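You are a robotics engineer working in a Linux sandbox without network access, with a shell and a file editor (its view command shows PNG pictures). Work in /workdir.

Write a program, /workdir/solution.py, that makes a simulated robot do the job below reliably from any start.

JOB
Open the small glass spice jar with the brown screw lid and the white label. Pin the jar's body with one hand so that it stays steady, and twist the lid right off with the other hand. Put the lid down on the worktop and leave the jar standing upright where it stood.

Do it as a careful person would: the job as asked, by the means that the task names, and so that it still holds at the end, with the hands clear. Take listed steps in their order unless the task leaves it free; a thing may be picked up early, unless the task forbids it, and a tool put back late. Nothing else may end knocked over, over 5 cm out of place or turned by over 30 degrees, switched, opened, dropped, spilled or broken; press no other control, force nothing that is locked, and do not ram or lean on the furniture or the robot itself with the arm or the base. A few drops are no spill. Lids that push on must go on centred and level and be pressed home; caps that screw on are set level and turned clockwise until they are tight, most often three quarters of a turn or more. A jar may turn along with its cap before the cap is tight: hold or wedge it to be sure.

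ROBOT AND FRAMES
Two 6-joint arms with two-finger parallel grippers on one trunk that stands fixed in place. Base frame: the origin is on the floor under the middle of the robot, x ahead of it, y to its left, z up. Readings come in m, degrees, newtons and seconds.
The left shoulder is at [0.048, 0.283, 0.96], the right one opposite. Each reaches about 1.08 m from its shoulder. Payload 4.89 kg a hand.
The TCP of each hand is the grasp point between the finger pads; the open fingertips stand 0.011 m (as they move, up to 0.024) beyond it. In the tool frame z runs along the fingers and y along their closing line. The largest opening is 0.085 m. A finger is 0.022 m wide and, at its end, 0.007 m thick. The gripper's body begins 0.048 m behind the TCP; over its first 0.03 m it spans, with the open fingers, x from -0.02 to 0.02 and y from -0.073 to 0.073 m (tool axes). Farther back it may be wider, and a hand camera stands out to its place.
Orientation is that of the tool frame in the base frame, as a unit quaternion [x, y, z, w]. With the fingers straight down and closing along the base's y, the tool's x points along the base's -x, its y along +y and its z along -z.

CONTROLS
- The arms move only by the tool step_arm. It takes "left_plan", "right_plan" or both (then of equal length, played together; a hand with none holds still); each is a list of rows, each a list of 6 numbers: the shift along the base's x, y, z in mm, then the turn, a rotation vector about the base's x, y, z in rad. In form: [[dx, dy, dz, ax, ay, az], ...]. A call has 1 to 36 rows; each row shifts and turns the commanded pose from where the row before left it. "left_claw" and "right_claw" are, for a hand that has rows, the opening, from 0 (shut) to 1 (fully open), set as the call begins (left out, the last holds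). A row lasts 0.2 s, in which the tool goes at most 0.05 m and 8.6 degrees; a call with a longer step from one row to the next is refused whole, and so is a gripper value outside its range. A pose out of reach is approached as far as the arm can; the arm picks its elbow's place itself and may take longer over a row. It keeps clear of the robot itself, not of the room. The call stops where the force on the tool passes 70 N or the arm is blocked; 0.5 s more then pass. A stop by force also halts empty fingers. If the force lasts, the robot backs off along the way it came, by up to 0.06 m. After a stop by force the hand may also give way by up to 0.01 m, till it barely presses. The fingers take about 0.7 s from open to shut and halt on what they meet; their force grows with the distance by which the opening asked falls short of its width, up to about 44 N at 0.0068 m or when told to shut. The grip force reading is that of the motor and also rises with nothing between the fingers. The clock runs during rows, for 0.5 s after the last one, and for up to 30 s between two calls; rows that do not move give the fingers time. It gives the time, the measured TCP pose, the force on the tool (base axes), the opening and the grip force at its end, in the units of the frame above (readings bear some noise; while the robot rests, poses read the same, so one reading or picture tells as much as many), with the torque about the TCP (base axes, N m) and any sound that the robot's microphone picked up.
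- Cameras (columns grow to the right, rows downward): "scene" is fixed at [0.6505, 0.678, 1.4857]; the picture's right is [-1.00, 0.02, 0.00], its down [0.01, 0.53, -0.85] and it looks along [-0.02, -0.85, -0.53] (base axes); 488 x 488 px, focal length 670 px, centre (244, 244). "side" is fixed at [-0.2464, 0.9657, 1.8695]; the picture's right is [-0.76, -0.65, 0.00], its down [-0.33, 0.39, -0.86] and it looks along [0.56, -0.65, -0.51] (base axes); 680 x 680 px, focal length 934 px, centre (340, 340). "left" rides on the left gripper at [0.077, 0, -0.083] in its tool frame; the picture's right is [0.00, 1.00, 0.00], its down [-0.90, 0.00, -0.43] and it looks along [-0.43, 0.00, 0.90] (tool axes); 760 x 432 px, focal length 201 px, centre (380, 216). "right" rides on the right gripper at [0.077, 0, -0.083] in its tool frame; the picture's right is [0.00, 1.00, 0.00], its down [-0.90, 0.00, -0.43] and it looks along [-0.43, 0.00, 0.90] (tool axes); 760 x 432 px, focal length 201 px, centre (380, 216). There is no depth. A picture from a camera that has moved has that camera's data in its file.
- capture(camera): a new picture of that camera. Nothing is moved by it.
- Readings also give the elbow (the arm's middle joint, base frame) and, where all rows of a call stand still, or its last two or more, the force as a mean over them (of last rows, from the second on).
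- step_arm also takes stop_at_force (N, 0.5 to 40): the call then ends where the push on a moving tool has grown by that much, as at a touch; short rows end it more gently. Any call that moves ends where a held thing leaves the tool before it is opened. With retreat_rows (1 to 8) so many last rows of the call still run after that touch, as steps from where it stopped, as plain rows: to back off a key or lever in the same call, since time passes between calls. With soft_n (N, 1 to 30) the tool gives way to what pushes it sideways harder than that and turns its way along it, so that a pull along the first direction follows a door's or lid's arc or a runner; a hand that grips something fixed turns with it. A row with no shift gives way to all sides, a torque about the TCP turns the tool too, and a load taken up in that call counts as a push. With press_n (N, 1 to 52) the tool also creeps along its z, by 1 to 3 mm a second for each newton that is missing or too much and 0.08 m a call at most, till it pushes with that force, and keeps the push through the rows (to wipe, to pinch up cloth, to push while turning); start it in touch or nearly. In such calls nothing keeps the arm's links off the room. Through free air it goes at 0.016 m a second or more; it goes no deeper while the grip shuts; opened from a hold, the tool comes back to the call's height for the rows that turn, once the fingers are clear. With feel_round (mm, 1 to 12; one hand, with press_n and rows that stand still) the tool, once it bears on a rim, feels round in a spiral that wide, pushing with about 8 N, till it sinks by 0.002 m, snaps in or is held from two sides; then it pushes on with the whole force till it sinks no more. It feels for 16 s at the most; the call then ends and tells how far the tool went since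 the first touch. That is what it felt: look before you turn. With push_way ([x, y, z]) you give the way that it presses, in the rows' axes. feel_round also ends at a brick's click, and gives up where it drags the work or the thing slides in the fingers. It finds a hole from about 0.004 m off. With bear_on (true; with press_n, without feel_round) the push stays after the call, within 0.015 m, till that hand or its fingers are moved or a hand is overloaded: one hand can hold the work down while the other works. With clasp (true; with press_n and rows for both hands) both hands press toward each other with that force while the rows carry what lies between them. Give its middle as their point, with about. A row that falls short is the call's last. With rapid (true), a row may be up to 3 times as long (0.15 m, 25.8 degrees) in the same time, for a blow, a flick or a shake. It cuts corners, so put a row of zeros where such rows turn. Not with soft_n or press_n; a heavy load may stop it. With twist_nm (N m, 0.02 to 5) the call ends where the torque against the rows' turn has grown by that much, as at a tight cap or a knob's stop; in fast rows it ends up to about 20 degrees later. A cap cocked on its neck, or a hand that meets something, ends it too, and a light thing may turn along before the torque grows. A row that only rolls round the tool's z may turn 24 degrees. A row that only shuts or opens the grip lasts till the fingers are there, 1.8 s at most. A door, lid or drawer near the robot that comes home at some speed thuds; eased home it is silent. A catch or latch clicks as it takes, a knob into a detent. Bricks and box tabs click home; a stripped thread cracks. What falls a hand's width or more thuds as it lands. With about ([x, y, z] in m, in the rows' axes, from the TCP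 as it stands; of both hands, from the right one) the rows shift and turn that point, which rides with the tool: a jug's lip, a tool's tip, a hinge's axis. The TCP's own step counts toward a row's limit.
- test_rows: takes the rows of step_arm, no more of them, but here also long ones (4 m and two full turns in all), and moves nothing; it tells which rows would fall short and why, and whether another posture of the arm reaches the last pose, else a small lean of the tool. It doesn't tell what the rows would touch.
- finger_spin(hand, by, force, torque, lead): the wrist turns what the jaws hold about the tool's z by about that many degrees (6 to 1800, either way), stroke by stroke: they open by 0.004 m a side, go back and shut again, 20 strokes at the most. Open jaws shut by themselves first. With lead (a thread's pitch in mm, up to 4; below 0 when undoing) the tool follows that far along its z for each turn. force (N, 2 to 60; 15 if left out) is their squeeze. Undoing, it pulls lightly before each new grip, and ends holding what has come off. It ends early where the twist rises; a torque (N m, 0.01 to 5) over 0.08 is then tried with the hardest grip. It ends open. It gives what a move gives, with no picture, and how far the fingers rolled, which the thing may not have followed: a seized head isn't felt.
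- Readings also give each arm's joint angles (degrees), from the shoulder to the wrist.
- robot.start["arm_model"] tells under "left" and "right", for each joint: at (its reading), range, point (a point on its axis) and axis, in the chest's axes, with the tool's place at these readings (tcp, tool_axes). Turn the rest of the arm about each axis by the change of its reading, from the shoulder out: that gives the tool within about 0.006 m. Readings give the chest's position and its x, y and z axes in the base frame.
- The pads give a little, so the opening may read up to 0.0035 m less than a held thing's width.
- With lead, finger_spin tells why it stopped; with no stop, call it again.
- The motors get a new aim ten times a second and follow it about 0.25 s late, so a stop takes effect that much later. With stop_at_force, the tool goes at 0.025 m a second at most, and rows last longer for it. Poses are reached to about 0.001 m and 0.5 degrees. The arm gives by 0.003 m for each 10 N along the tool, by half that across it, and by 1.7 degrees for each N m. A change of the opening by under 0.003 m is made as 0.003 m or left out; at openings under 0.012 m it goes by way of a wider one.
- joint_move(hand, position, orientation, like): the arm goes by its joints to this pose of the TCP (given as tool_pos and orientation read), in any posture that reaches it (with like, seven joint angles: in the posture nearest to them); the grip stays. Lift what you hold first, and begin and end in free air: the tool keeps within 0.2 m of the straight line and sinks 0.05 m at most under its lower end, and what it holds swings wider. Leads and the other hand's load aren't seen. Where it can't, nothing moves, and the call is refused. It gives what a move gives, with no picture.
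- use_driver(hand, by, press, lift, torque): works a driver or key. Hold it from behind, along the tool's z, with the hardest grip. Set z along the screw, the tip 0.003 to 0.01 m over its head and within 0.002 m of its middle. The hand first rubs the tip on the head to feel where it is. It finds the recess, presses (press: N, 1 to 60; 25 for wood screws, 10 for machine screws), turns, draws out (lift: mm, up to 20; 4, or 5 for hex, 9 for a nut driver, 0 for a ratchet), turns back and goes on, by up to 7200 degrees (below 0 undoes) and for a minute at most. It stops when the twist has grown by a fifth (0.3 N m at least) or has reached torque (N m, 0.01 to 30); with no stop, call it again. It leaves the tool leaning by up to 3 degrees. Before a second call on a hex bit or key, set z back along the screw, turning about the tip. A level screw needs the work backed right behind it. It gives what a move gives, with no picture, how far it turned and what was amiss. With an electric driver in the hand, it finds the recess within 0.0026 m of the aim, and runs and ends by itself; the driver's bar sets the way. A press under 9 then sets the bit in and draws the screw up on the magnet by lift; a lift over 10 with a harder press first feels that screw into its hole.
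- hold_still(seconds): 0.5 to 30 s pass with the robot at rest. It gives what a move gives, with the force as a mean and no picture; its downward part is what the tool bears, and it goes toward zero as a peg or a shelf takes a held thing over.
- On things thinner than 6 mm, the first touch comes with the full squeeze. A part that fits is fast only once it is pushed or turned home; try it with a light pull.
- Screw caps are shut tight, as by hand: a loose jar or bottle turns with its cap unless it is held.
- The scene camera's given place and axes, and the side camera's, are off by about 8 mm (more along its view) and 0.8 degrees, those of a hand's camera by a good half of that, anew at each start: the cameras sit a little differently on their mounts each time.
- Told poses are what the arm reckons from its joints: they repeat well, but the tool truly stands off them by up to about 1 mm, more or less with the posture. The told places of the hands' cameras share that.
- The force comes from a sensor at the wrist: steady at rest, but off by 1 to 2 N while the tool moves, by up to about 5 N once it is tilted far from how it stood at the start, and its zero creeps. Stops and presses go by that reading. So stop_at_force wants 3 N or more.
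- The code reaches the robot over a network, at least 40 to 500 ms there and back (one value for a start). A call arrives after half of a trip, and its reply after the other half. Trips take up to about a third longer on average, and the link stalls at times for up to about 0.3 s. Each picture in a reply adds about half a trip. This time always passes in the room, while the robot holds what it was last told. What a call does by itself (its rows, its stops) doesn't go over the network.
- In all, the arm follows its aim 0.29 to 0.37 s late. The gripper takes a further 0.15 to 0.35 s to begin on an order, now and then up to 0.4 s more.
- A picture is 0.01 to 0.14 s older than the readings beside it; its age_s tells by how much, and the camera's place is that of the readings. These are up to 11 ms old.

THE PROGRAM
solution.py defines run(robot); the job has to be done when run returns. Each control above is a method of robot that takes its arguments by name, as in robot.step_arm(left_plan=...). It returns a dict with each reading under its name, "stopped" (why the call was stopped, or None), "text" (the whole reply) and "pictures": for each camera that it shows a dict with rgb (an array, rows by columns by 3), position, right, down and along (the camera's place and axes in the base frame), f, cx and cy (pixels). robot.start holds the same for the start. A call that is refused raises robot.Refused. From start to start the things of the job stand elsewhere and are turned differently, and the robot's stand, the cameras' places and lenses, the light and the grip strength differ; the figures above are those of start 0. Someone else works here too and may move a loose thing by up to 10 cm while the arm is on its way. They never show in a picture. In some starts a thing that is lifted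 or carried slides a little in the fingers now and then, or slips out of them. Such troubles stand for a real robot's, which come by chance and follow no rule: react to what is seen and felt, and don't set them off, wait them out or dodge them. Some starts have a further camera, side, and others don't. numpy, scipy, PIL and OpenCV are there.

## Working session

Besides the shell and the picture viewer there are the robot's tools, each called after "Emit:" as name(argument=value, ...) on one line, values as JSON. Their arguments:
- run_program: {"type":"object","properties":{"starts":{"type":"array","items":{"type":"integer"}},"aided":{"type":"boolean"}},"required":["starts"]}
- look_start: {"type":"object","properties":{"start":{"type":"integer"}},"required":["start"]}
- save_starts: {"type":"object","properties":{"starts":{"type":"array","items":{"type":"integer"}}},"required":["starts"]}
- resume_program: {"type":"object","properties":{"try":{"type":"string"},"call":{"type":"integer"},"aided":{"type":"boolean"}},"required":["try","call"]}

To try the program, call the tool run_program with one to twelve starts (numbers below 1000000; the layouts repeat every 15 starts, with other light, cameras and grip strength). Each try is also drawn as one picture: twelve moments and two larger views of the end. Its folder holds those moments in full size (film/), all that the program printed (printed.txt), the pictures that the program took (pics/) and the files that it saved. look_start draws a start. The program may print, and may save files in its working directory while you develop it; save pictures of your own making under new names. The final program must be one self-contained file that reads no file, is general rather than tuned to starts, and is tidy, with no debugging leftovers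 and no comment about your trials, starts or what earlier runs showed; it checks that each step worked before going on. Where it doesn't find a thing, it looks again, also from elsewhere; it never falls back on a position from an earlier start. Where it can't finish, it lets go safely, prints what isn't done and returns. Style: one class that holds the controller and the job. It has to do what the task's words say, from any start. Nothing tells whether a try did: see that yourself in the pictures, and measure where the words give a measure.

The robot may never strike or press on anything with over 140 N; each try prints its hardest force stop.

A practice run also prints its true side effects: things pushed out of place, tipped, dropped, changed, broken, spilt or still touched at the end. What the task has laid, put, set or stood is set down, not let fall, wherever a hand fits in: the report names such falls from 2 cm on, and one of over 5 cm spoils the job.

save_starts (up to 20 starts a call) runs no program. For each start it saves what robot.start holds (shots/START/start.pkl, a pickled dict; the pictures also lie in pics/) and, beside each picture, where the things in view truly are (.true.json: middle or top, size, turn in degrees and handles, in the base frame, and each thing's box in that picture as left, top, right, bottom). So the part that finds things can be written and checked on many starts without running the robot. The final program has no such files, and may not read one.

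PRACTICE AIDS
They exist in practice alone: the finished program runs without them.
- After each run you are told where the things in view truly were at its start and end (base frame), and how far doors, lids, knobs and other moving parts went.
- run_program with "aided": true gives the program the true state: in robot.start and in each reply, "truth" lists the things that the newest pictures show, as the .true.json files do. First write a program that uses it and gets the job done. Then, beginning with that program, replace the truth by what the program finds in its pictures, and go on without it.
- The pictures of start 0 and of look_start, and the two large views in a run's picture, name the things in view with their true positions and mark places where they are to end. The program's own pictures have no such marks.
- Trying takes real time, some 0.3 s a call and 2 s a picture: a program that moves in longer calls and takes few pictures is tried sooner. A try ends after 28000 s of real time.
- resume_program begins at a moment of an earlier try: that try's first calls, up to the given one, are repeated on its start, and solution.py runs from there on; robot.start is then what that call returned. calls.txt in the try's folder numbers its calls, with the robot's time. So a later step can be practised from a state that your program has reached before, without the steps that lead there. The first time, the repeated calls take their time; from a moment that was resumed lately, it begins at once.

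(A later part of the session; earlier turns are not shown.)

View /workdir/dev/zoom.jpg

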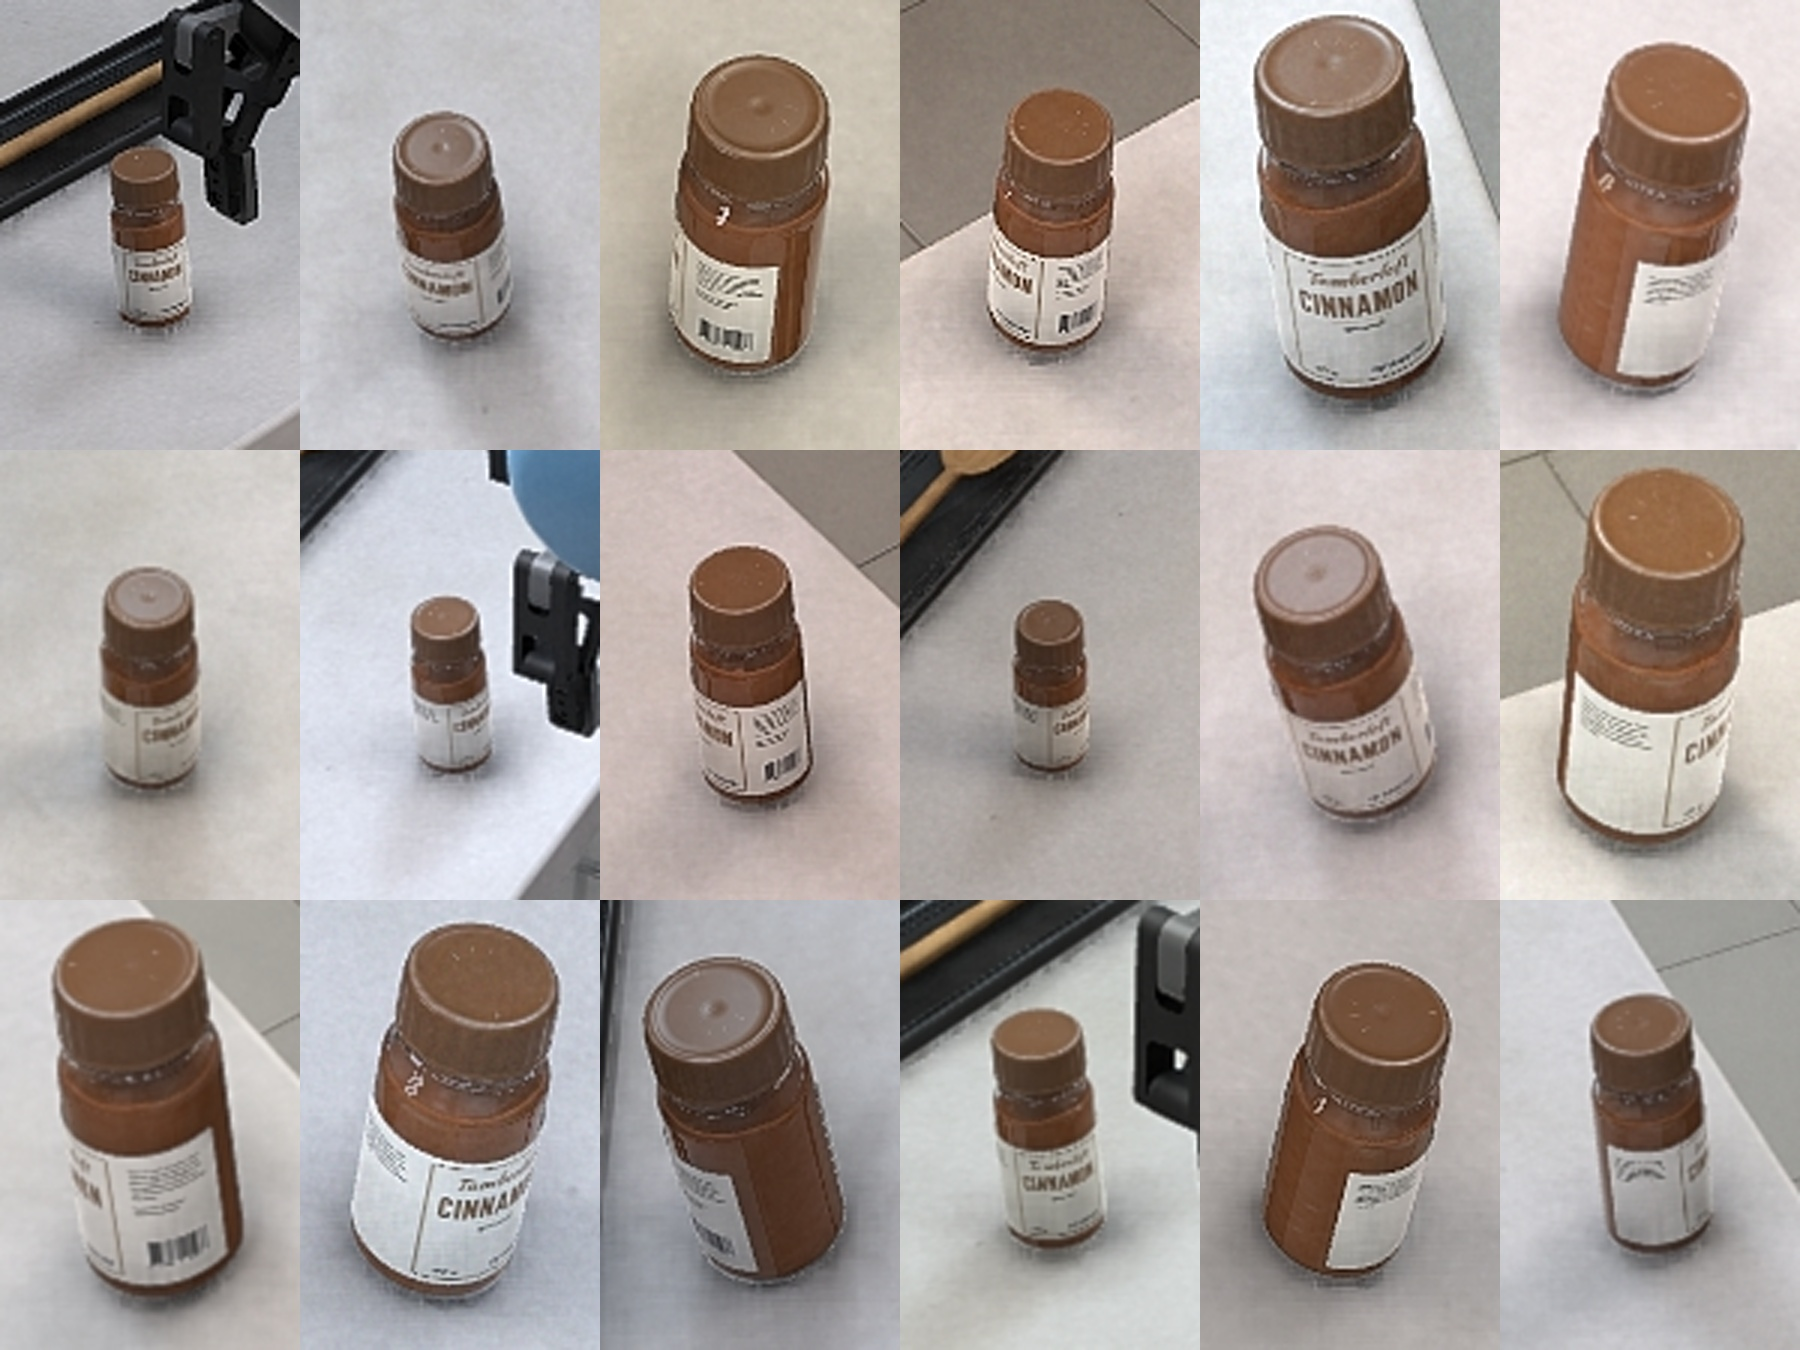

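View /workdir/dev/m_side.jpg

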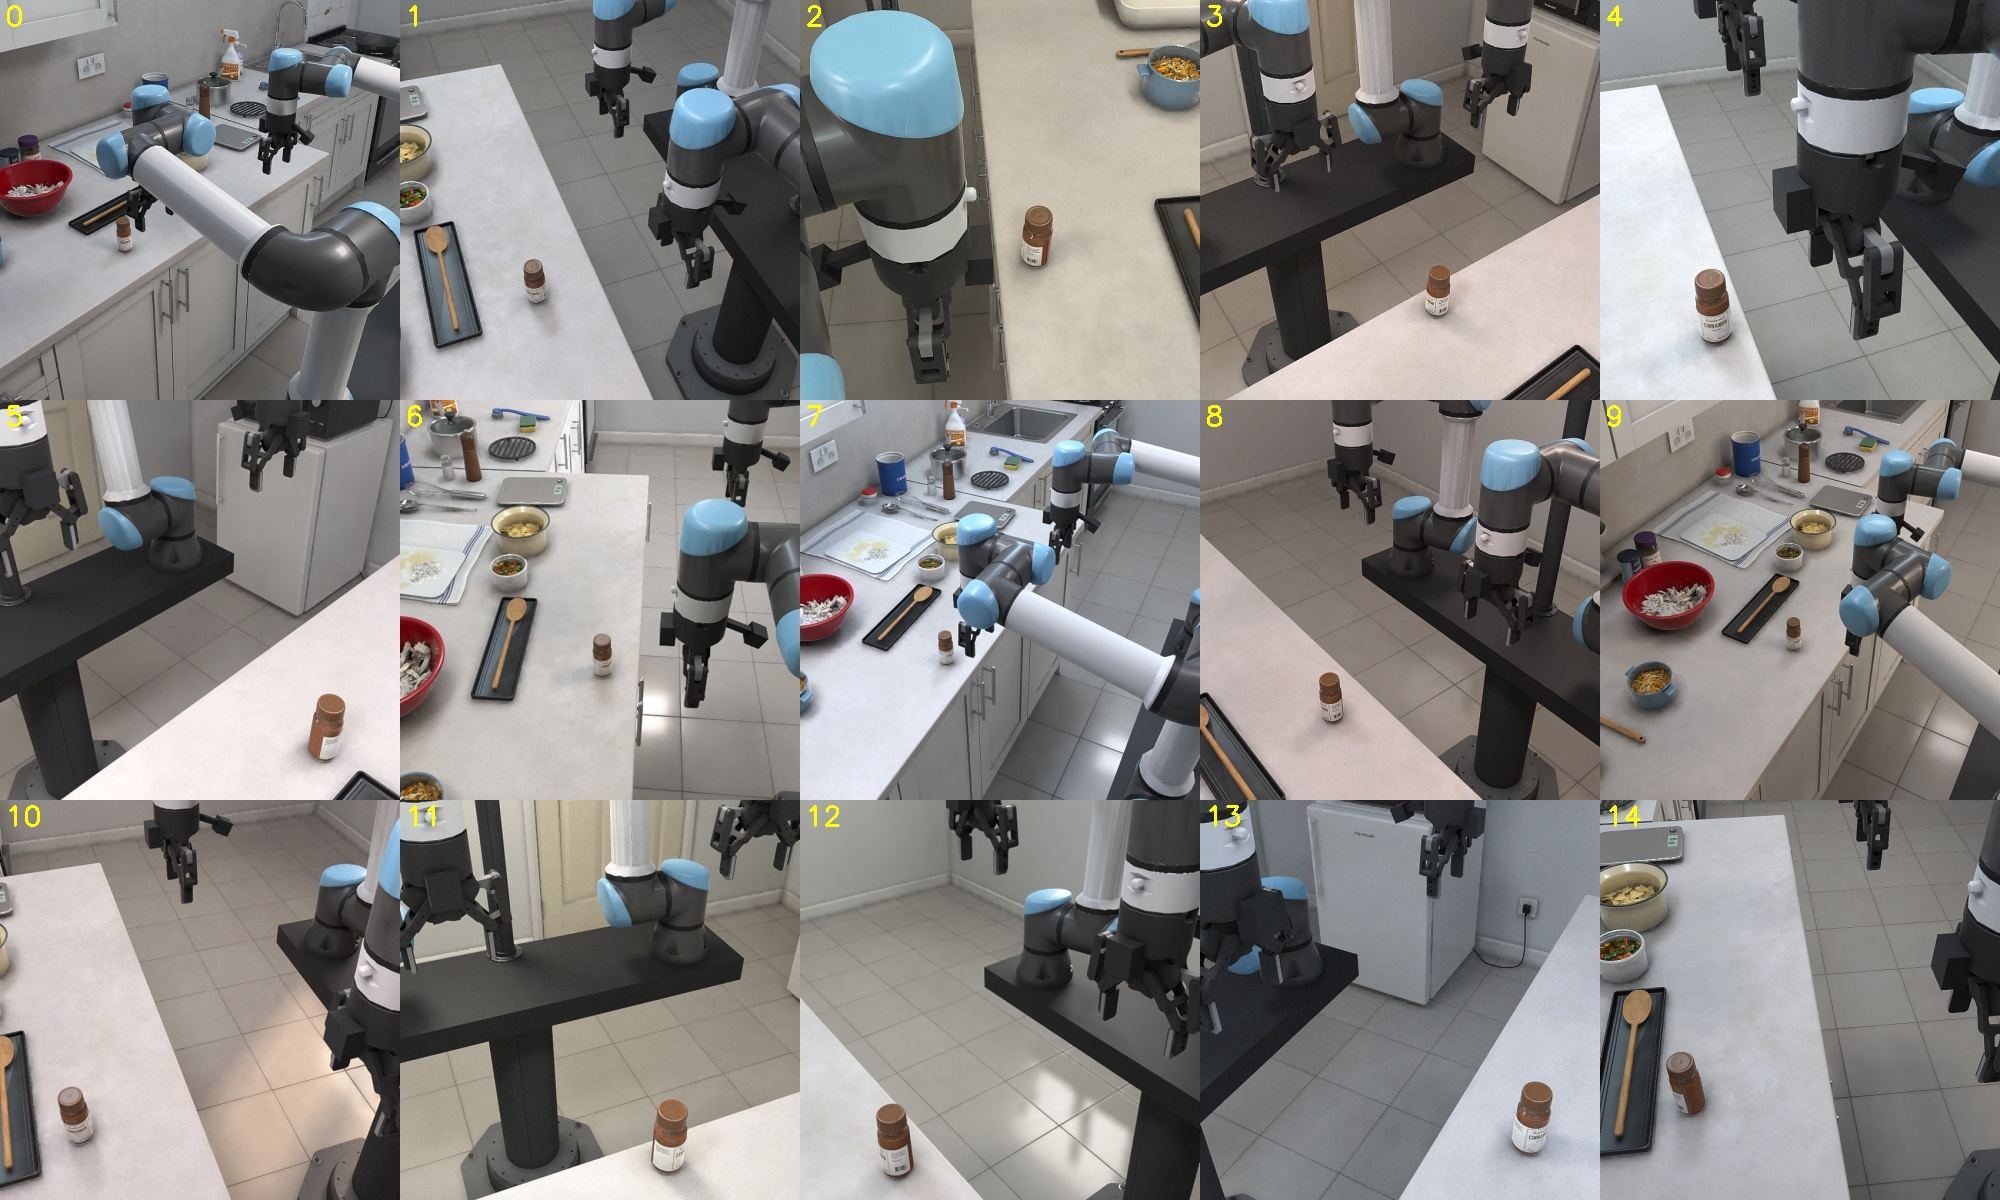

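```bash
cd /workdir; cat > dev/common.py <<'E'
import pickle, json, numpy as np, cv2
from scipy.spatial.transform import Rotation as Rot
def load(i): return pickle.load(open(f'/workdir/shots/{i}/start.pkl','rb'))
def proj(p,P):
    d=np.asarray(P,float)-np.asarray(p['position'])
    z=d@np.asarray(p['along'])
    return np.stack([p['cx']+p['f']*(d@np.asarray(p['right']))/z, p['cy']+p['f']*(d@np.asarray(p['down']))/z],-1)
E
python3 - <<'E'
import sys; sys.path.insert(0,'dev')
from common import *
outs=[]
for i,cam,hand in ((7,'scene','left'),(14,'scene','left'),(6,'side','left'),(10,'side','left')):
    s=load(i); p=s['pictures'][cam]
    for hand in ('left','right'):
        R=Rot.from_quat(s[hand+'_orientation']).as_matrix(); t=np.array(s[hand+'_tool_pos'])
        K=4
        im=cv2.resize(p['rgb'][...,::-1],None,fx=K,fy=K,interpolation=cv2.INTER_CUBIC)
        im=(255*(im/255.)**0.55).astype(np.uint8)
        for x in np.arange(-0.08,0.121,0.02):
            a,b=proj(p,[t+R@[x,0,0.02],t+R@[x,0,-0.2]])*K
            cv2.line(im,tuple(a.astype(int)),tuple(b.astype(int)),(0,0,255) if abs(x)<1e-6 else (0,255,0),1)
        for z in np.arange(-0.2,0.021,0.02):
            a,b=proj(p,[t+R@[-0.08,0,z],t+R@[0.12,0,z]])*K
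            cv2.line(im,tuple(a.astype(int)),tuple(b.astype(int)),(0,0,255) if abs(z)<1e-6 else (0,255,0),1)
        c=(proj(p,t+R@[0.02,0,-0.08])*K).astype(int)
        r=int(0.14*p['f']*K/np.linalg.norm(t-p['position']))
        im=cv2.copyMakeBorder(im,2000,2000,2000,2000,0)
        crop=im[c[1]+2000-r:c[1]+2000+r,c[0]+2000-r:c[0]+2000+r]
        if crop.size: outs.append(cv2.resize(crop,(800,800),interpolation=cv2.INTER_AREA))
        else: outs.append(np.zeros((800,800,3),np.uint8))
cv2.imwrite('dev/grip.jpg',np.vstack([np.hstack([outs[0],outs[2]]),np.hstack([outs[4],outs[7]])]))
E
```

```text
(no output)
```

View /workdir/dev/grip.jpg

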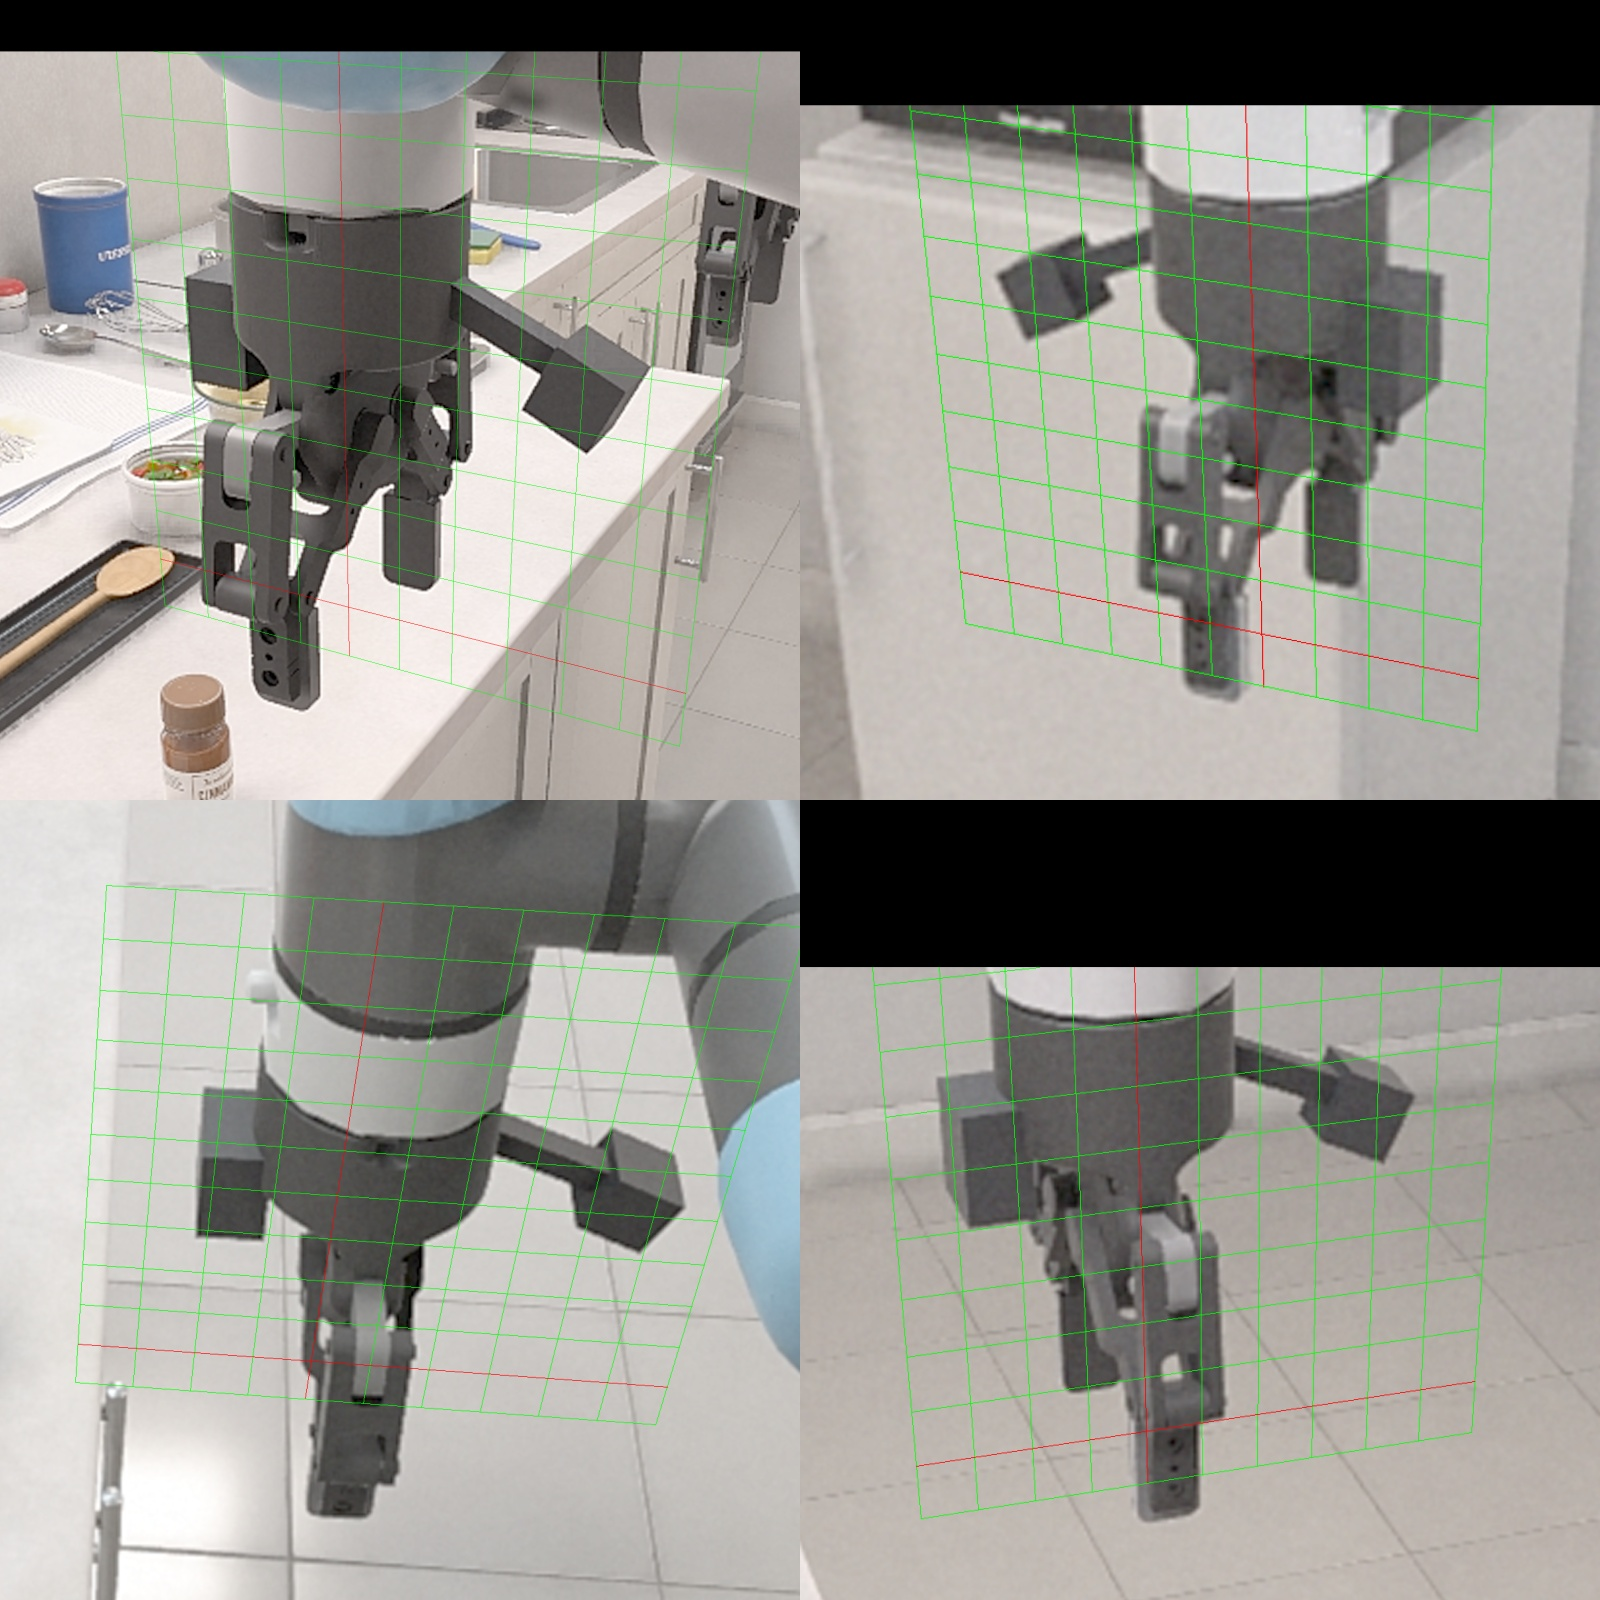

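```bash
cd /workdir; cat > dev/kin.py <<'E'
from common import *
class Arm:
    def __init__(s,start,hand):
        m=start['arm_model'][hand]; s.m=m
        s.idx=[0,1,3,4,5,6]
        s.at=np.array(m['at'])[s.idx]; s.pt=np.array(m['point'])[s.idx]+start['chest position']; s.ax=np.array(m['axis'])[s.idx]
        s.ax/=np.linalg.norm(s.ax,axis=1)[:,None]
        s.rng=np.array(m['range'])[s.idx]
        s.tcp=np.array(m['tcp'])+start['chest position']; s.R0=Rot.from_matrix(np.array(m['tool_axes']).T).as_matrix()
    def fk(s,q):
        R=np.eye(3); t=np.zeros(3); P=[];A=[]
        for i in range(6):
            P.append(R@s.pt[i]+t); A.append(R@s.ax[i])
            r=Rot.from_rotvec(s.ax[i]*np.radians(q[i]-s.at[i])).as_matrix()
            t=t+R@(s.pt[i]-r@s.pt[i]); R=R@r
        return R@s.tcp+t,R@s.R0,np.array(P),np.array(A)
    def ik(s,q,p,R,it=30):
        q=q.copy()
        for _ in range(it):
            p0,R0,P,A=s.fk(q)
            e=np.r_[p-p0,0.3*Rot.from_matrix(R@R0.T).as_rotvec()]
            if np.linalg.norm(e)<1e-5: break
            J=np.vstack([np.cross(A,p0-P).T,0.3*A.T])
            q+=np.clip(np.degrees(np.linalg.solve(J.T@J+1e-5*np.eye(6),J.T@e)),-10,10)
            q=np.clip(q,s.rng[:,0],s.rng[:,1])
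        return q,np.linalg.norm(e)
    def path(s,q,p,R,n=20):
        p0,R0,_,_=s.fk(q); rv=Rot.from_matrix(R@R0.T).as_rotvec(); qs=[];em=0
        for k in range(1,n+1):
            q,e=s.ik(q,p0+(p-p0)*k/n,Rot.from_rotvec(rv*k/n).as_matrix()@R0); qs.append(q); em=max(em,e)
        return np.array(qs),em
def side(a,p):
    a,p=np.radians([a,p]); z=np.array([np.cos(a)*np.cos(p),np.sin(a)*np.cos(p),-np.sin(p)])
    x=np.array([np.cos(a)*np.sin(p),np.sin(a)*np.sin(p),np.cos(p)])
    return np.c_[x,np.cross(z,x),z]
E
python3 - <<'E'
import sys; sys.path.insert(0,'dev')
from kin import *
np.set_printoptions(precision=3,suppress=True,linewidth=200)
s=load(0); A=Arm(s,'right'); L=Arm(s,'left')
for jar in ((0.617,-0.048),(0.71,0.123),(0.835,0.104),(0.6,0.2),(0.85,-0.1)):
  for a in (70,80,90,100):
    for p in (18,):
        R=side(a,p); t=np.array([*jar,0.957])
        q1,e1=A.path(A.at,t+[0,-0.1,0.2],side(a,90))
        q2,e2=A.path(q1[-1],t+[0,-0.1,0.0],R)
        q3,e3=A.path(q2[-1],t,R,5)
        _,_,P,_=A.fk(q3[-1])
        print(jar,a,p,q3[-1].round(0),round(max(e1,e2,e3),4),'w1',P[3],'w2',P[4], 'pre w2 z',A.fk(q2[-1])[2][4][2].round(3))
print('lid')
for jar in ((0.617,-0.048),(0.71,0.123),(0.835,0.104),(0.82,0.07),(0.6,0.2),(0.85,0.0),(0.88,0.1)):
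    for z in (1.018,1.06,1.1):
        q,e=L.path(L.at,np.array([*jar,z]),side(90,90))
        print(jar,z,q[-1].round(0),round(e,4))
E
```

```text
(0.617, -0.048) 70 18 [  3.  35. 118. 203.  29. 143.] 0.0 w1 [ 0.48  -0.394  0.955] w2 [ 0.474 -0.267  0.956] pre w2 z 0.983
(0.617, -0.048) 80 18 [  1.  33. 116. 180.  21. 123.] 0.0 w1 [ 0.494 -0.404  0.98 ] w2 [ 0.491 -0.277  0.98 ] pre w2 z 1.032
(0.617, -0.048) 90 18 [  1.  30. 111. 143.  18.  93.] 0.0 w1 [ 0.519 -0.407  1.027] w2 [ 0.517 -0.28   1.027] pre w2 z 1.077
(0.617, -0.048) 100 18 [  1.  30. 101. 105.  20.  63.] 0.0 w1 [ 0.569 -0.403  1.075] w2 [ 0.567 -0.276  1.075] pre w2 z 1.102
(0.71, 0.123) 70 18 [ 18.  51.  86. 199.  41. 158.] 0.0 w1 [ 0.626 -0.229  0.943] w2 [ 0.587 -0.108  0.943] pre w2 z 0.949
(0.71, 0.123) 80 18 [ 16.  52.  83. 188.  31. 148.] 0.0 w1 [ 0.649 -0.242  0.951] w2 [ 0.613 -0.12   0.951] pre w2 z 0.964
(0.71, 0.123) 90 18 [ 15.  52.  79. 169.  23. 131.] 0.0 w1 [ 0.667 -0.25   0.97 ] w2 [ 0.635 -0.127  0.97 ] pre w2 z 0.997
(0.71, 0.123) 100 18 [ 14.  50.  74. 138.  19. 104.] 0.0 w1 [ 0.688 -0.251  1.008] w2 [ 0.656 -0.128  1.009] pre w2 z 1.049
(0.835, 0.104) 70 18 [ 14.  70.  78. -66.  37. 155.] 0.9923 w1 [ 0.65  -0.269  0.776] w2 [ 0.62  -0.146  0.776] pre w2 z 0.795
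(0.835, 0.104) 80 18 [ 12.  71.  72. -66.  26. 152.] 0.9924 w1 [ 0.684 -0.284  0.785] w2 [ 0.659 -0.16   0.785] pre w2 z 0.751
(0.835, 0.104) 90 18 [ 12.  69.  79. -66.  29. 125.] 0.9976 w1 [ 0.652 -0.285  0.782] w2 [ 0.626 -0.161  0.782] pre w2 z 0.707
(0.835, 0.104) 100 18 [ 13.  65.  89. -66.  29.  90.] 0.9926 w1 [ 0.603 -0.292  0.79 ] w2 [ 0.575 -0.168  0.79 ] pre w2 z 0.657
(0.6, 0.2) 70 18 [ 29.  48.  94. 208.  51. 165.] 0.0 w1 [ 0.547 -0.147  0.94 ] w2 [ 0.486 -0.035  0.94 ] pre w2 z 0.943
(0.6, 0.2) 80 18 [ 26.  48.  91. 200.  40. 157.] 0.0 w1 [ 0.572 -0.162  0.944] w2 [ 0.517 -0.048  0.944] pre w2 z 0.951
(0.6, 0.2) 90 18 [ 24.  49.  88. 188.  30. 146.] 0.0 w1 [ 0.596 -0.171  0.953] w2 [ 0.544 -0.056  0.953] pre w2 z 0.968
(0.6, 0.2) 100 18 [ 23.  49.  84. 168.  22. 127.] 0.0 w1 [ 0.615 -0.176  0.975] w2 [ 0.565 -0.059  0.975] pre w2 z 1.006
(0.85, -0.1) 70 18 [ -2.  52.  79. 174.  25. 136.] 0.333 w1 [ 0.693 -0.44   0.964] w2 [ 0.698 -0.313  0.964] pre w2 z 0.987
(0.85, -0.1) 80 18 [ -3.  51.  74. 146.  19. 111.] 0.2173 w1 [ 0.709 -0.448  0.997] w2 [ 0.716 -0.322  0.997] pre w2 z 1.036
(0.85, -0.1) 90 18 [ -3.  52.  65. 107.  18.  80.] 0.0612 w1 [ 0.745 -0.451  1.049] w2 [ 0.752 -0.325  1.049] pre w2 z 1.081
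(0.85, -0.1) 100 18 [-3. 58. 46. 70. 22. 54.] 0.0738 w1 [ 0.801 -0.449  1.088] w2 [ 0.808 -0.323  1.088] pre w2 z 1.104
lid
(0.617, -0.048) 1.018 [ 29.  32.  66.  99.  90. -61.] 0.0
(0.617, -0.048) 1.06 [ 29.  32.  61.  93.  90. -61.] 0.0
(0.617, -0.048) 1.1 [ 29.  32.  55.  87.  90. -61.] 0.0
(0.71, 0.123) 1.018 [ 14.  30.  69. 100.  90. -76.] 0.0
(0.71, 0.123) 1.06 [ 14.  30.  64.  94.  90. -76.] 0.0
(0.71, 0.123) 1.1 [ 14.  30.  59.  88.  90. -76.] 0.0
(0.835, 0.104) 1.018 [ 13.  52.  32.  84.  90. -77.] 0.0
(0.835, 0.104) 1.06 [ 13.  54.  22.  76.  90. -77.] 0.0
(0.835, 0.104) 1.1 [ 13.  69.   2.  55.  90. -77.] 0.0039
(0.82, 0.07) 1.018 [ 16.  52.  32.  84.  90. -74.] 0.0
(0.82, 0.07) 1.06 [ 16.  54.  22.  76.  90. -74.] 0.0
(0.82, 0.07) 1.1 [ 16.  68.   2.  55.  90. -74.] 0.0417
(0.6, 0.2) 1.018 [  9.  13.  94. 107.  90. -81.] 0.0
(0.6, 0.2) 1.06 [  9.  11.  90. 101.  90. -81.] 0.0
(0.6, 0.2) 1.1 [  9.  10.  85.  95.  90. -81.] 0.0
(0.85, 0.0) 1.018 [ 19.  87.   2.  44.  90. -71.] 0.2159
(0.85, 0.0) 1.06 [ 19.  94.   2.  21.  90. -71.] 0.7147
(0.85, 0.0) 1.1 [  7. 112.   2. -66.  41. -73.] 0.9539
(0.88, 0.1) 1.018 [ 13.  67.   5.  68.  90. -77.] 0.2026
(0.88, 0.1) 1.06 [ 13.  68.   2.  55.  90. -77.] 0.3814
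(0.88, 0.1) 1.1 [ 12.  93.   2.  24.  90. -77.] 0.4262
```

```bash
cd /workdir; cat > solution.py <<'E'
import numpy as np, pickle
from scipy.spatial.transform import Rotation as Rot
def frame(a,p):
    a,p=np.radians([a,p]); z=np.array([np.cos(a)*np.cos(p),np.sin(a)*np.cos(p),-np.sin(p)])
    x=np.array([np.cos(a)*np.sin(p),np.sin(a)*np.sin(p),np.cos(p)])
    return np.c_[x,np.cross(z,x),z]
class J:
    def __init__(s,r): s.r=r; s.s=r.start
    def pose(s,h): return np.array(s.s[h+'_tool_pos']),Rot.from_quat(s.s[h+'_orientation']).as_matrix()
    def log(s,tag):
        d=s.s
        print(tag,'t',d['clock'],'stop',d['stopped'],list(d.get('pictures',{})))
        for h in ('left','right'):
            print('   ',h,d.get(h+'_tool_pos'),'F',d.get(h+'_ft_force'),'T',d.get(h+'_torque'),'w',d.get(h+'_gripper_width'),d.get(h+'_grip_force'),d.get(h+'_joint angles'))
    def move(s,h,p,R=None,claw=None,step=0.04,**k):
        p0,R0=s.pose(h); R=R0 if R is None else R
        rv=Rot.from_matrix(R@R0.T).as_rotvec(); d=np.array(p)-p0
        n=int(max(2,np.ceil(np.linalg.norm(d)/step),np.ceil(np.degrees(np.linalg.norm(rv))/8)))
        a={h+'_plan':[list(np.r_[d*1000/n,rv/n])]*n}
        if claw is not None: a[h+'_claw']=claw
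        s.s=s.r.step_arm(**a,**k); s.log(f'move {h} {np.round(p,4)}')
    def grip(s,h,c):
        s.s=s.r.step_arm(**{h+'_plan':[[0]*6],h+'_claw':c}); s.log(f'grip {h} {c}')
def run(robot):
    j=J(robot)
    print([m for m in dir(robot) if not m.startswith('_')])
    tr=robot.start['truth']; print(tr)
    things=tr if isinstance(tr,list) else tr['things']
    jar=np.array([t for t in things if t['name']=='spice jar'][0]['centre'])
    j.move('right',[0.45,-0.30,1.2],frame(180,90))
    print(j.s['text'])
    R=frame(50,18)
    try:
        j.s=robot.joint_move(hand='right',position=[0.55,-0.15,1.25],orientation=list(Rot.from_matrix(R).as_quat()),like=[0,0,0,100,0,-50,-20])
        j.log('joint'); print(j.s['text'])
    except robot.Refused as e:
        print('refused',e); return
    g=np.array([jar[0],jar[1],0.957]); back=R[:,2]*[1,1,0]; back/=np.linalg.norm(back)
    g=g-0.006*back
    j.move('right',g-0.08*back+[0,0,0.1],R)
    j.move('right',g-0.08*back,R)
    j.move('right',g,R,step=0.02)
    j.grip('right',0)
    c=robot.capture(camera='scene'); print(c['text'],c.keys())
    j.move('left',[jar[0]-0.05,jar[1]+0.1,1.12],frame(50,90))
    j.move('left',[jar[0],jar[1],1.06],frame(50,90),claw=0.6)
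    p0,R0=j.pose('left')
    for ang in (30,45,60,90,-30,-45,-60,-90):
        t=robot.test_rows(left_plan=[[0,0,-42,0,0,0],[0,0,0,0,0,np.radians(ang)]]); print(ang,t['text'])
    j.move('left',[jar[0],jar[1],1.018],frame(50,90),step=0.01)
    for c in ('scene','side','left','right'): robot.capture(camera=c)
E
```

```text
(no output)
```

Emit:
run_program(starts=[0], aided=true)

```text
start 0: the program ran to its end; ended at 24 s after 22 calls; force stops 0; side effects: spice jar is still touched; picture: runs/002_start0/film.png
truly, at the start (base frame, m): spice jar middle [0.798, 0.097, 0.96], turned -123.0 degrees; lid middle [0.798, 0.097, 1.004], turned -123.0 degrees
truly, at the end (base frame, m): spice jar middle [0.798, 0.097, 0.96], turned -123.0 degrees; lid middle [0.798, 0.097, 1.005], turned -123.0 degrees; spoon rest middle [0.987, -0.035, 0.917], turned -89.0 degrees; wooden spoon middle [0.987, -0.045, 0.922], turned -89.0 degrees; cheese bowl middle [1.05, 0.41, 0.946], turned -90.0 degrees; mixing bowl middle [1.211, 0.13, 0.966], turned -90.0 degrees; ramekin middle [1.03, -0.275, 0.939], turned -90.0 degrees
0.2, 0.3] T [0.01, 0.06, 0.0] w 0.0852 0.0 [5.0, -3.7, 0.0, 82.9, 79.2, 89.9, 5.0]
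    right [0.7425, 0.0311, 1.0569] F [0.0, -0.7, 0.4] T [-0.01, 0.01, 0.1] w 0.0852 0.1 [14.3, 34.5, 0.0, 68.1, -9.3, -56.4, -12.5]
move right [0.7427 0.0311 0.957 ] t 9.6 stop None []
    left [0.5038, 0.2462, 1.2156] F [0.2, 0.1, 0.3] T [-0.03, 0.01, 0.01] w 0.0852 0.1 [5.0, -3.7, 0.0, 82.9, 79.2, 89.9, 5.0]
    right [0.7429, 0.0307, 0.9579] F [0.2, -0.7, 0.6] T [-0.04, 0.05, 0.14] w 0.0852 0.1 [14.3, 39.0, 0.0, 75.9, 3.1, -56.3, -12.5]
move right [0.7941 0.0924 0.957 ] t 11.4 stop None []
    left [0.5038, 0.2462, 1.2156] F [0.1, -0.1, 0.1] T [0.02, -0.01, 0.0] w 0.0852 0.1 [5.0, -3.7, 0.0, 82.9, 79.2, 90.0, 5.0]
    right [0.7935, 0.0926, 0.9567] F [-0.2, -1.0, 0.3] T [0.0, 0.0, 0.1] w 0.0852 0.0 [18.4, 49.3, 0.0, 57.3, -4.4, -60.2, -10.8]
grip right 0 t 13.7 stop None []
    left [0.5038, 0.2462, 1.2156] F [0.2, 0.2, 0.2] T [-0.02, 0.02, 0.01] w 0.0852 0.0 [5.0, -3.7, 0.0, 82.9, 79.2, 89.9, 5.0]
    right [0.7935, 0.0925, 0.9568] F [-0.5, -1.3, 0.5] T [0.01, 0.0, 0.12] w 0.0423 42.8 [18.4, 49.3, 0.0, 57.4, -4.3, -60.2, -10.7]
taken dict_keys(['stopped', 'text', 'taken', 'truth', 'pictures'])
move left [0.748 0.197 1.12 ] t 18.2 stop None []
    left [0.7484, 0.1968, 1.1212] F [-0.2, 0.0, -0.3] T [-0.04, -0.04, -0.03] w 0.0852 0.0 [7.3, 31.5, 0.0, 52.5, 83.9, 90.1, -122.8]
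    right [0.7935, 0.0925, 0.9568] F [-0.7, -1.0, 0.1] T [0.03, -0.05, 0.1] w 0.0423 43.2 [18.4, 49.3, 0.0, 57.4, -4.3, -60.2, -10.7]
move left [0.798 0.097 1.06 ] t 20.0 stop None []
    left [0.7982, 0.0971, 1.0592] F [0.3, 0.8, 0.0] T [-0.13, 0.03, -0.01] w 0.0513 0.1 [14.0, 45.7, 0.0, 37.9, 83.8, 89.8, -116.0]
    right [0.7939, 0.0921, 0.9568] F [0.3, -0.5, 0.1] T [0.05, -0.01, 0.13] w 0.0423 43.5 [18.4, 49.2, 0.0, 57.4, -4.3, -60.2, -10.8]
30 every row is in reach
45 every row is in reach
60 every row is in reach
90 every row is in reach
-30 every row is in reach
-45 every row is in reach
-60 every row is in reach
-90 left hand would fall short: row 2 (row 2: joint 6 at its end (1 is at the shoulder); short by 0.001 m and 31.0 degrees; another posture of the arm reaches the last pose)
move left [0.798 0.097 1.018] t 23.2 stop None []
    left [0.7984, 0.0972, 1.0186] F [-0.3, 0.5, 0.0] T [-0.08, -0.04, 0.0] w 0.0513 0.1 [14.1, 45.7, 0.0, 43.6, 88.9, 90.2, -115.9]
    right [0.7938, 0.0925, 0.9568] F [0.0, -1.1, 0.0] T [0.03, -0.05, 0.13] w 0.0423 43.3 [18.4, 49.3, 0.0, 57.4, -4.3, -60.2, -10.8]
```

```bash
cd /workdir; ls runs/002_start0 runs/002_start0/*/; head -c 4500 runs/002_start0/printed.txt; cat runs/002_start0/calls.txt | cut -c1-150 | head -8
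```

```text
runs/002_start0:
calls.txt
film
film.png
pics
printed.txt
solution.py

runs/002_start0/film/:
00_0s.png
01_5s.png
02_5s.png
03_11s.png
04_11s.png
05_14s.png
06_14s.png
07_20s.png
08_20s.png
09_23s.png
10_23s.png
11_24s.png

runs/002_start0/pics/:
000_left.json
000_left.png
000_right.json
000_right.png
000_scene.json
000_scene.png
000_side.json
000_side.png
009_scene.json
009_scene.png
022_scene.json
022_scene.png
023_side.json
023_side.png
024_left.json
024_left.png
025_right.json
025_right.png
['Refused', 'start']
[{'name': 'spice jar', 'centre': [0.798, 0.097, 0.96], 'size': [0.043, 0.043, 0.1], 'yaw': -123.0, 'tilt': 0, 'foot_top_z': [0.91, 1.01]}, {'name': 'lid', 'centre': [0.798, 0.097, 1.004], 'size': [0.039, 0.039, 0.018], 'yaw': -123.0, 'tilt': 0, 'foot_top_z': [0.995, 1.013]}]
move right [ 0.45 -0.3   1.2 ] t 1.8 stop None []
    left [0.5039, 0.2461, 1.2155] F [0.0, -0.1, 0.2] T [0.0, 0.01, 0.0] w 0.0852 0.1 [5.0, -3.7, 0.0, 82.9, 79.2, 89.9, 5.0]
    right [0.4501, -0.3005, 1.2001] F [0.4, 0.2, 0.0] T [-0.02, 0.07, -0.01] w 0.0852 0.1 [-2.3, -13.9, 0.0, 93.7, 80.0, 89.8, -2.3]
clock: 1.8
left_tool_pos: [0.5039, 0.2461, 1.2155]
left_orientation: [0.0, 1.0, -0.001, 0.0]
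left_ft_force: [0.0, -0.1, 0.2]
left_torque: [0.0, 0.01, 0.0]
left_gripper_width: 0.0852
left_grip_force: 0.1
left_joint angles: [5.0, -3.7, 0.0, 82.9, 79.2, 89.9, 5.0]
left_elbow: [0.0319, 0.4151, 1.3839]
right_tool_pos: [0.4501, -0.3005, 1.2001]
right_orientation: [0.0, 1.0, 0.002, 0.002]
right_ft_force: [0.4, 0.2, 0.0]
right_torque: [-0.02, 0.07, -0.01]
right_gripper_width: 0.0852
right_grip_force: 0.1
right_joint angles: [-2.3, -13.9, 0.0, 93.7, 80.0, 89.8, -2.3]
right_elbow: [-0.0419, -0.409, 1.373]
right joints allow a turn about the tool's z of: [170.0, -170.0]
chest position: [0.0003, -0.0, 0.96]
chest axes: [[1.0, -0.0001, -0.0001], [0.0001, 1.0, 0.0], [0.0001, 0.0, 1.0]]
joint t 5.3 stop None []
    left [0.5037, 0.2462, 1.2156] F [-0.1, 0.0, -0.1] T [-0.04, -0.02, 0.0] w 0.0852 0.2 [5.0, -3.7, 0.0, 82.9, 79.2, 89.9, 5.0]
    right [0.5501, -0.15, 1.25] F [-0.3, -0.5, 0.5] T [-0.05, 0.04, 0.07] w 0.0852 0.1 [-7.0, -1.6, 0.0, 87.9, -34.2, -37.0, -25.2]
clock: 5.3
left_tool_pos: [0.5037, 0.2462, 1.2156]
left_orientation: [0.0, 1.0, -0.001, 0.0]
left_ft_force: [-0.1, 0.0, -0.1]
left_torque: [-0.04, -0.02, 0.0]
left_gripper_width: 0.0852
left_grip_force: 0.2
left_joint angles: [5.0, -3.7, 0.0, 82.9, 79.2, 89.9, 5.0]
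left_elbow: [0.0319, 0.4151, 1.3839]
right_tool_pos: [0.5501, -0.15, 1.25]
right_orientation: [0.732, 0.342, 0.534, -0.249]
right_ft_force: [-0.3, -0.5, 0.5]
right_torque: [-0.05, 0.04, 0.07]
right_gripper_width: 0.0852
right_grip_force: 0.1
right_joint angles: [-7.0, -1.6, 0.0, 87.9, -34.2, -37.0, -25.2]
right_elbow: [0.0491, -0.412, 1.3849]
chest position: [0.0001, -0.0, 0.96]
chest axes: [[1.0, 0.0, 0.0001], [0.0, 1.0, 0.0], [-0.0001, 0.0, 1.0]]
move right [0.7427 0.0311 1.057 ] t 8.1 stop None []
    left [0.5039, 0.2464, 1.2155] F [0.5, -0.2, 0.3] T [0.01, 0.06, 0.0] w 0.0852 0.0 [5.0, -3.7, 0.0, 82.9, 79.2, 89.9, 5.0]
    right [0.7425, 0.0311, 1.0569] F [0.0, -0.7, 0.4] T [-0.01, 0.01, 0.1] w 0.0852 0.1 [14.3, 34.5, 0.0, 68.1, -9.3, -56.4, -12.5]
move right [0.7427 0.0311 0.957 ] t 9.6 stop None []
    left [0.5038, 0.2462, 1.2156] F [0.2, 0.1, 0.3] T [-0.03, 0.01, 0.01] w 0.0852 0.1 [5.0, -3.7, 0.0, 82.9, 79.2, 89.9, 5.0]
    right [0.7429, 0.0307, 0.9579] F [0.2, -0.7, 0.6] T [-0.04, 0.05, 0.14] w 0.0852 0.1 [14.3, 39.0, 0.0, 75.9, 3.1, -56.3, -12.5]
move right [0.7941 0.0924 0.957 ] t 11.4 stop None []
    left [0.5038, 0.2462, 1.2156] F [0.1, -0.1, 0.1] T [0.02, -0.01, 0.0] w 0.0852 0.1 [5.0, -3.7, 0.0, 82.9, 79.2, 90.0, 5.0]
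    right [0.7935, 0.0926, 0.9567] F [-0.2, -1.0, 0.3] T [0.0, 0.0, 0.1] w 0.0852 0.0 [18.4, 49.3, 0.0, 57.3, -4.4, -60.2, -10.8]
grip right 0 t 13.7 stop None []
    left [0.5038, 0.2462, 1.2156] F [0.2, 0.2, 0.2] T [-0.02, 0.02, 0.01] w 0.0852 0.0 [5.0, -3.7, 0.0, 82.9, 79.2, 89.9, 5.0]
    right [0.7935, 0.0925, 0.9568] F [-0.5, -1.3, 0.5] T [0.01, 0.0, 0.12] w 0.0423 42.8 [18.4, 49.3, 0.0, 57.4, -4.3, -60.2, -10.7]
taken dict_keys(['stopped', 'text', 'taken', 'truth', 'pictures'])
move left [0.748 0.197 1.12 ] t 18.2 stop None []
    left [0.7484, 0.1968, 1.1212] F [-0.2, 0.0, -0.3] T [-0.04, -0.04, -0.03] w 0.0852 0.0 [7.3, 31.5, 0.0, 52.5, 83.9, 90.1, -122.8]
    right [0.7935, 0.0925, 0.9568] F [-0.7, -1.0, 0.1] T [0.03, -0.05, 0.1] w 0.0423 43.2 [18.4, 49.3, 0.0, 57.4, -4.3, -60.2, -10.7]
move left [0.798 0.097 1.06 ] t 20.0 stop None []
    left [0.7982, 0.0971, 1.0592] F [0.3, 0.8, 0.0] T [-0.13, 0.03, -0.01] w 0.0513 0.1 [14.0, 45.7, 0.0, 37.9, 83.8, 89.8, -116.0]
    right [0.7939, 0.0921, 0.9568] F [0.3, -0.5, 0.1] T [0.05, -0.01, 0.13] w 0.0423 43.5 [18.4, 49.2, 0.0, 57.4, -4.3, -60.2, -10.8]
30 every row is in reach
45 every row is in reach
60 every row is in reach
90 every row is in reach
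-30 every row is in reach
-45 every row is in reach
-60 every row is in reach
-1 1.8 s step_arm
2 5.3 s joint_move
3 8.1 s step_arm
4 9.6 s step_arm
5 11.4 s step_arm
6 13.7 s step_arm
7 13.8 s capture
8 18.2 s step_arm
```

View /workdir/runs/002_start0/film.png

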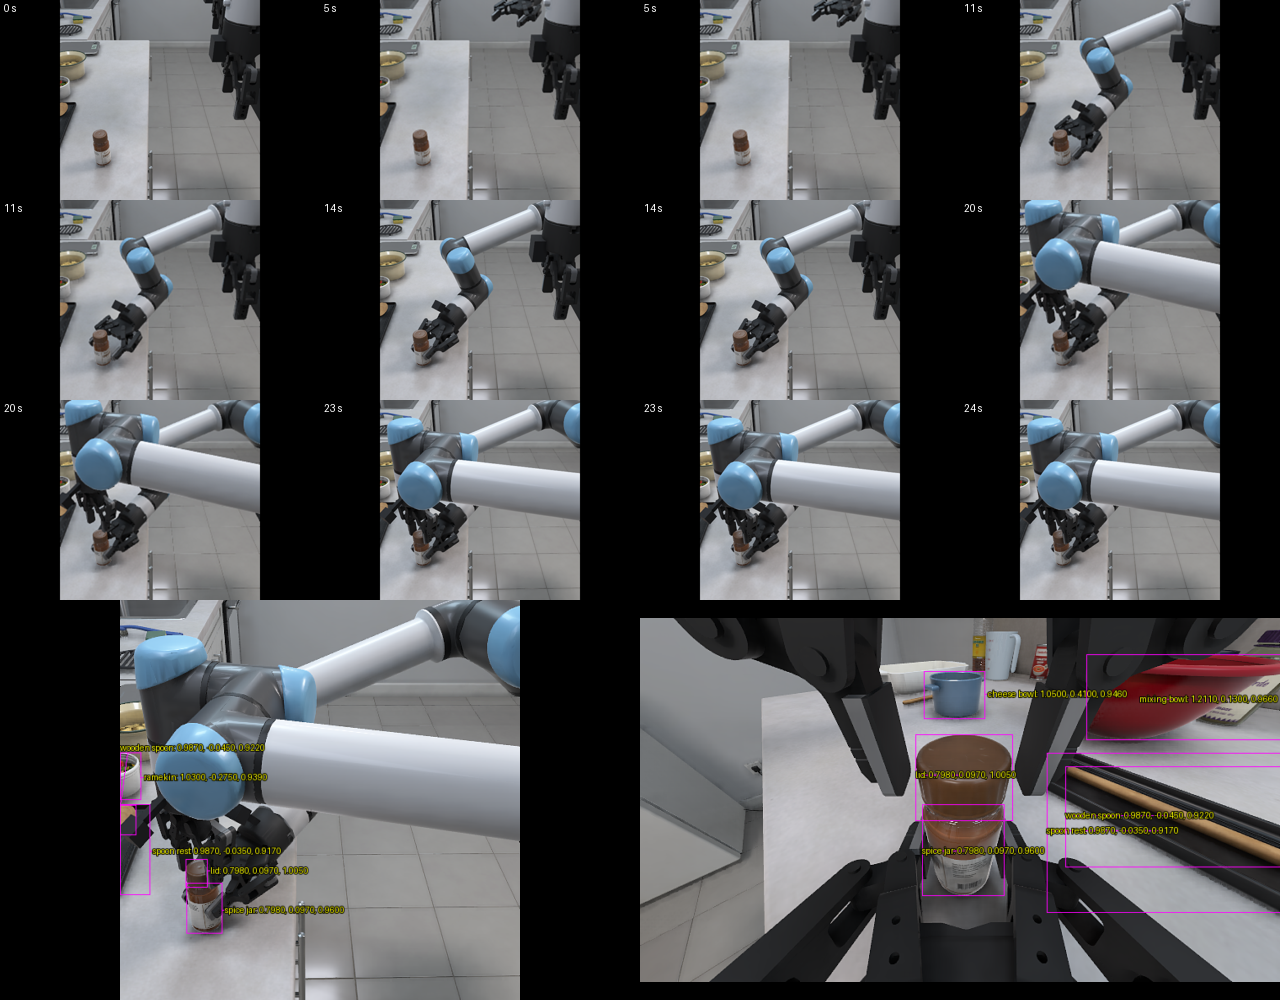

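```bash
cd /workdir; python3 - <<'E'
import cv2,numpy as np
d='runs/002_start0/pics/'
g=lambda im:(255*(im/255.)**0.6).astype(np.uint8)
a=cv2.resize(cv2.imread(d+'023_side.png')[270:460,120:360],(760,602),interpolation=cv2.INTER_CUBIC)
b=cv2.resize(cv2.imread(d+'022_scene.png')[230:420,0:240],(760,602),interpolation=cv2.INTER_CUBIC)
cv2.imwrite('dev/v.jpg',np.vstack([np.hstack([g(a),g(b)]),np.hstack([cv2.imread(d+'024_left.png'),cv2.imread(d+'025_right.png')])]))
E
```

```text
(no output)
```

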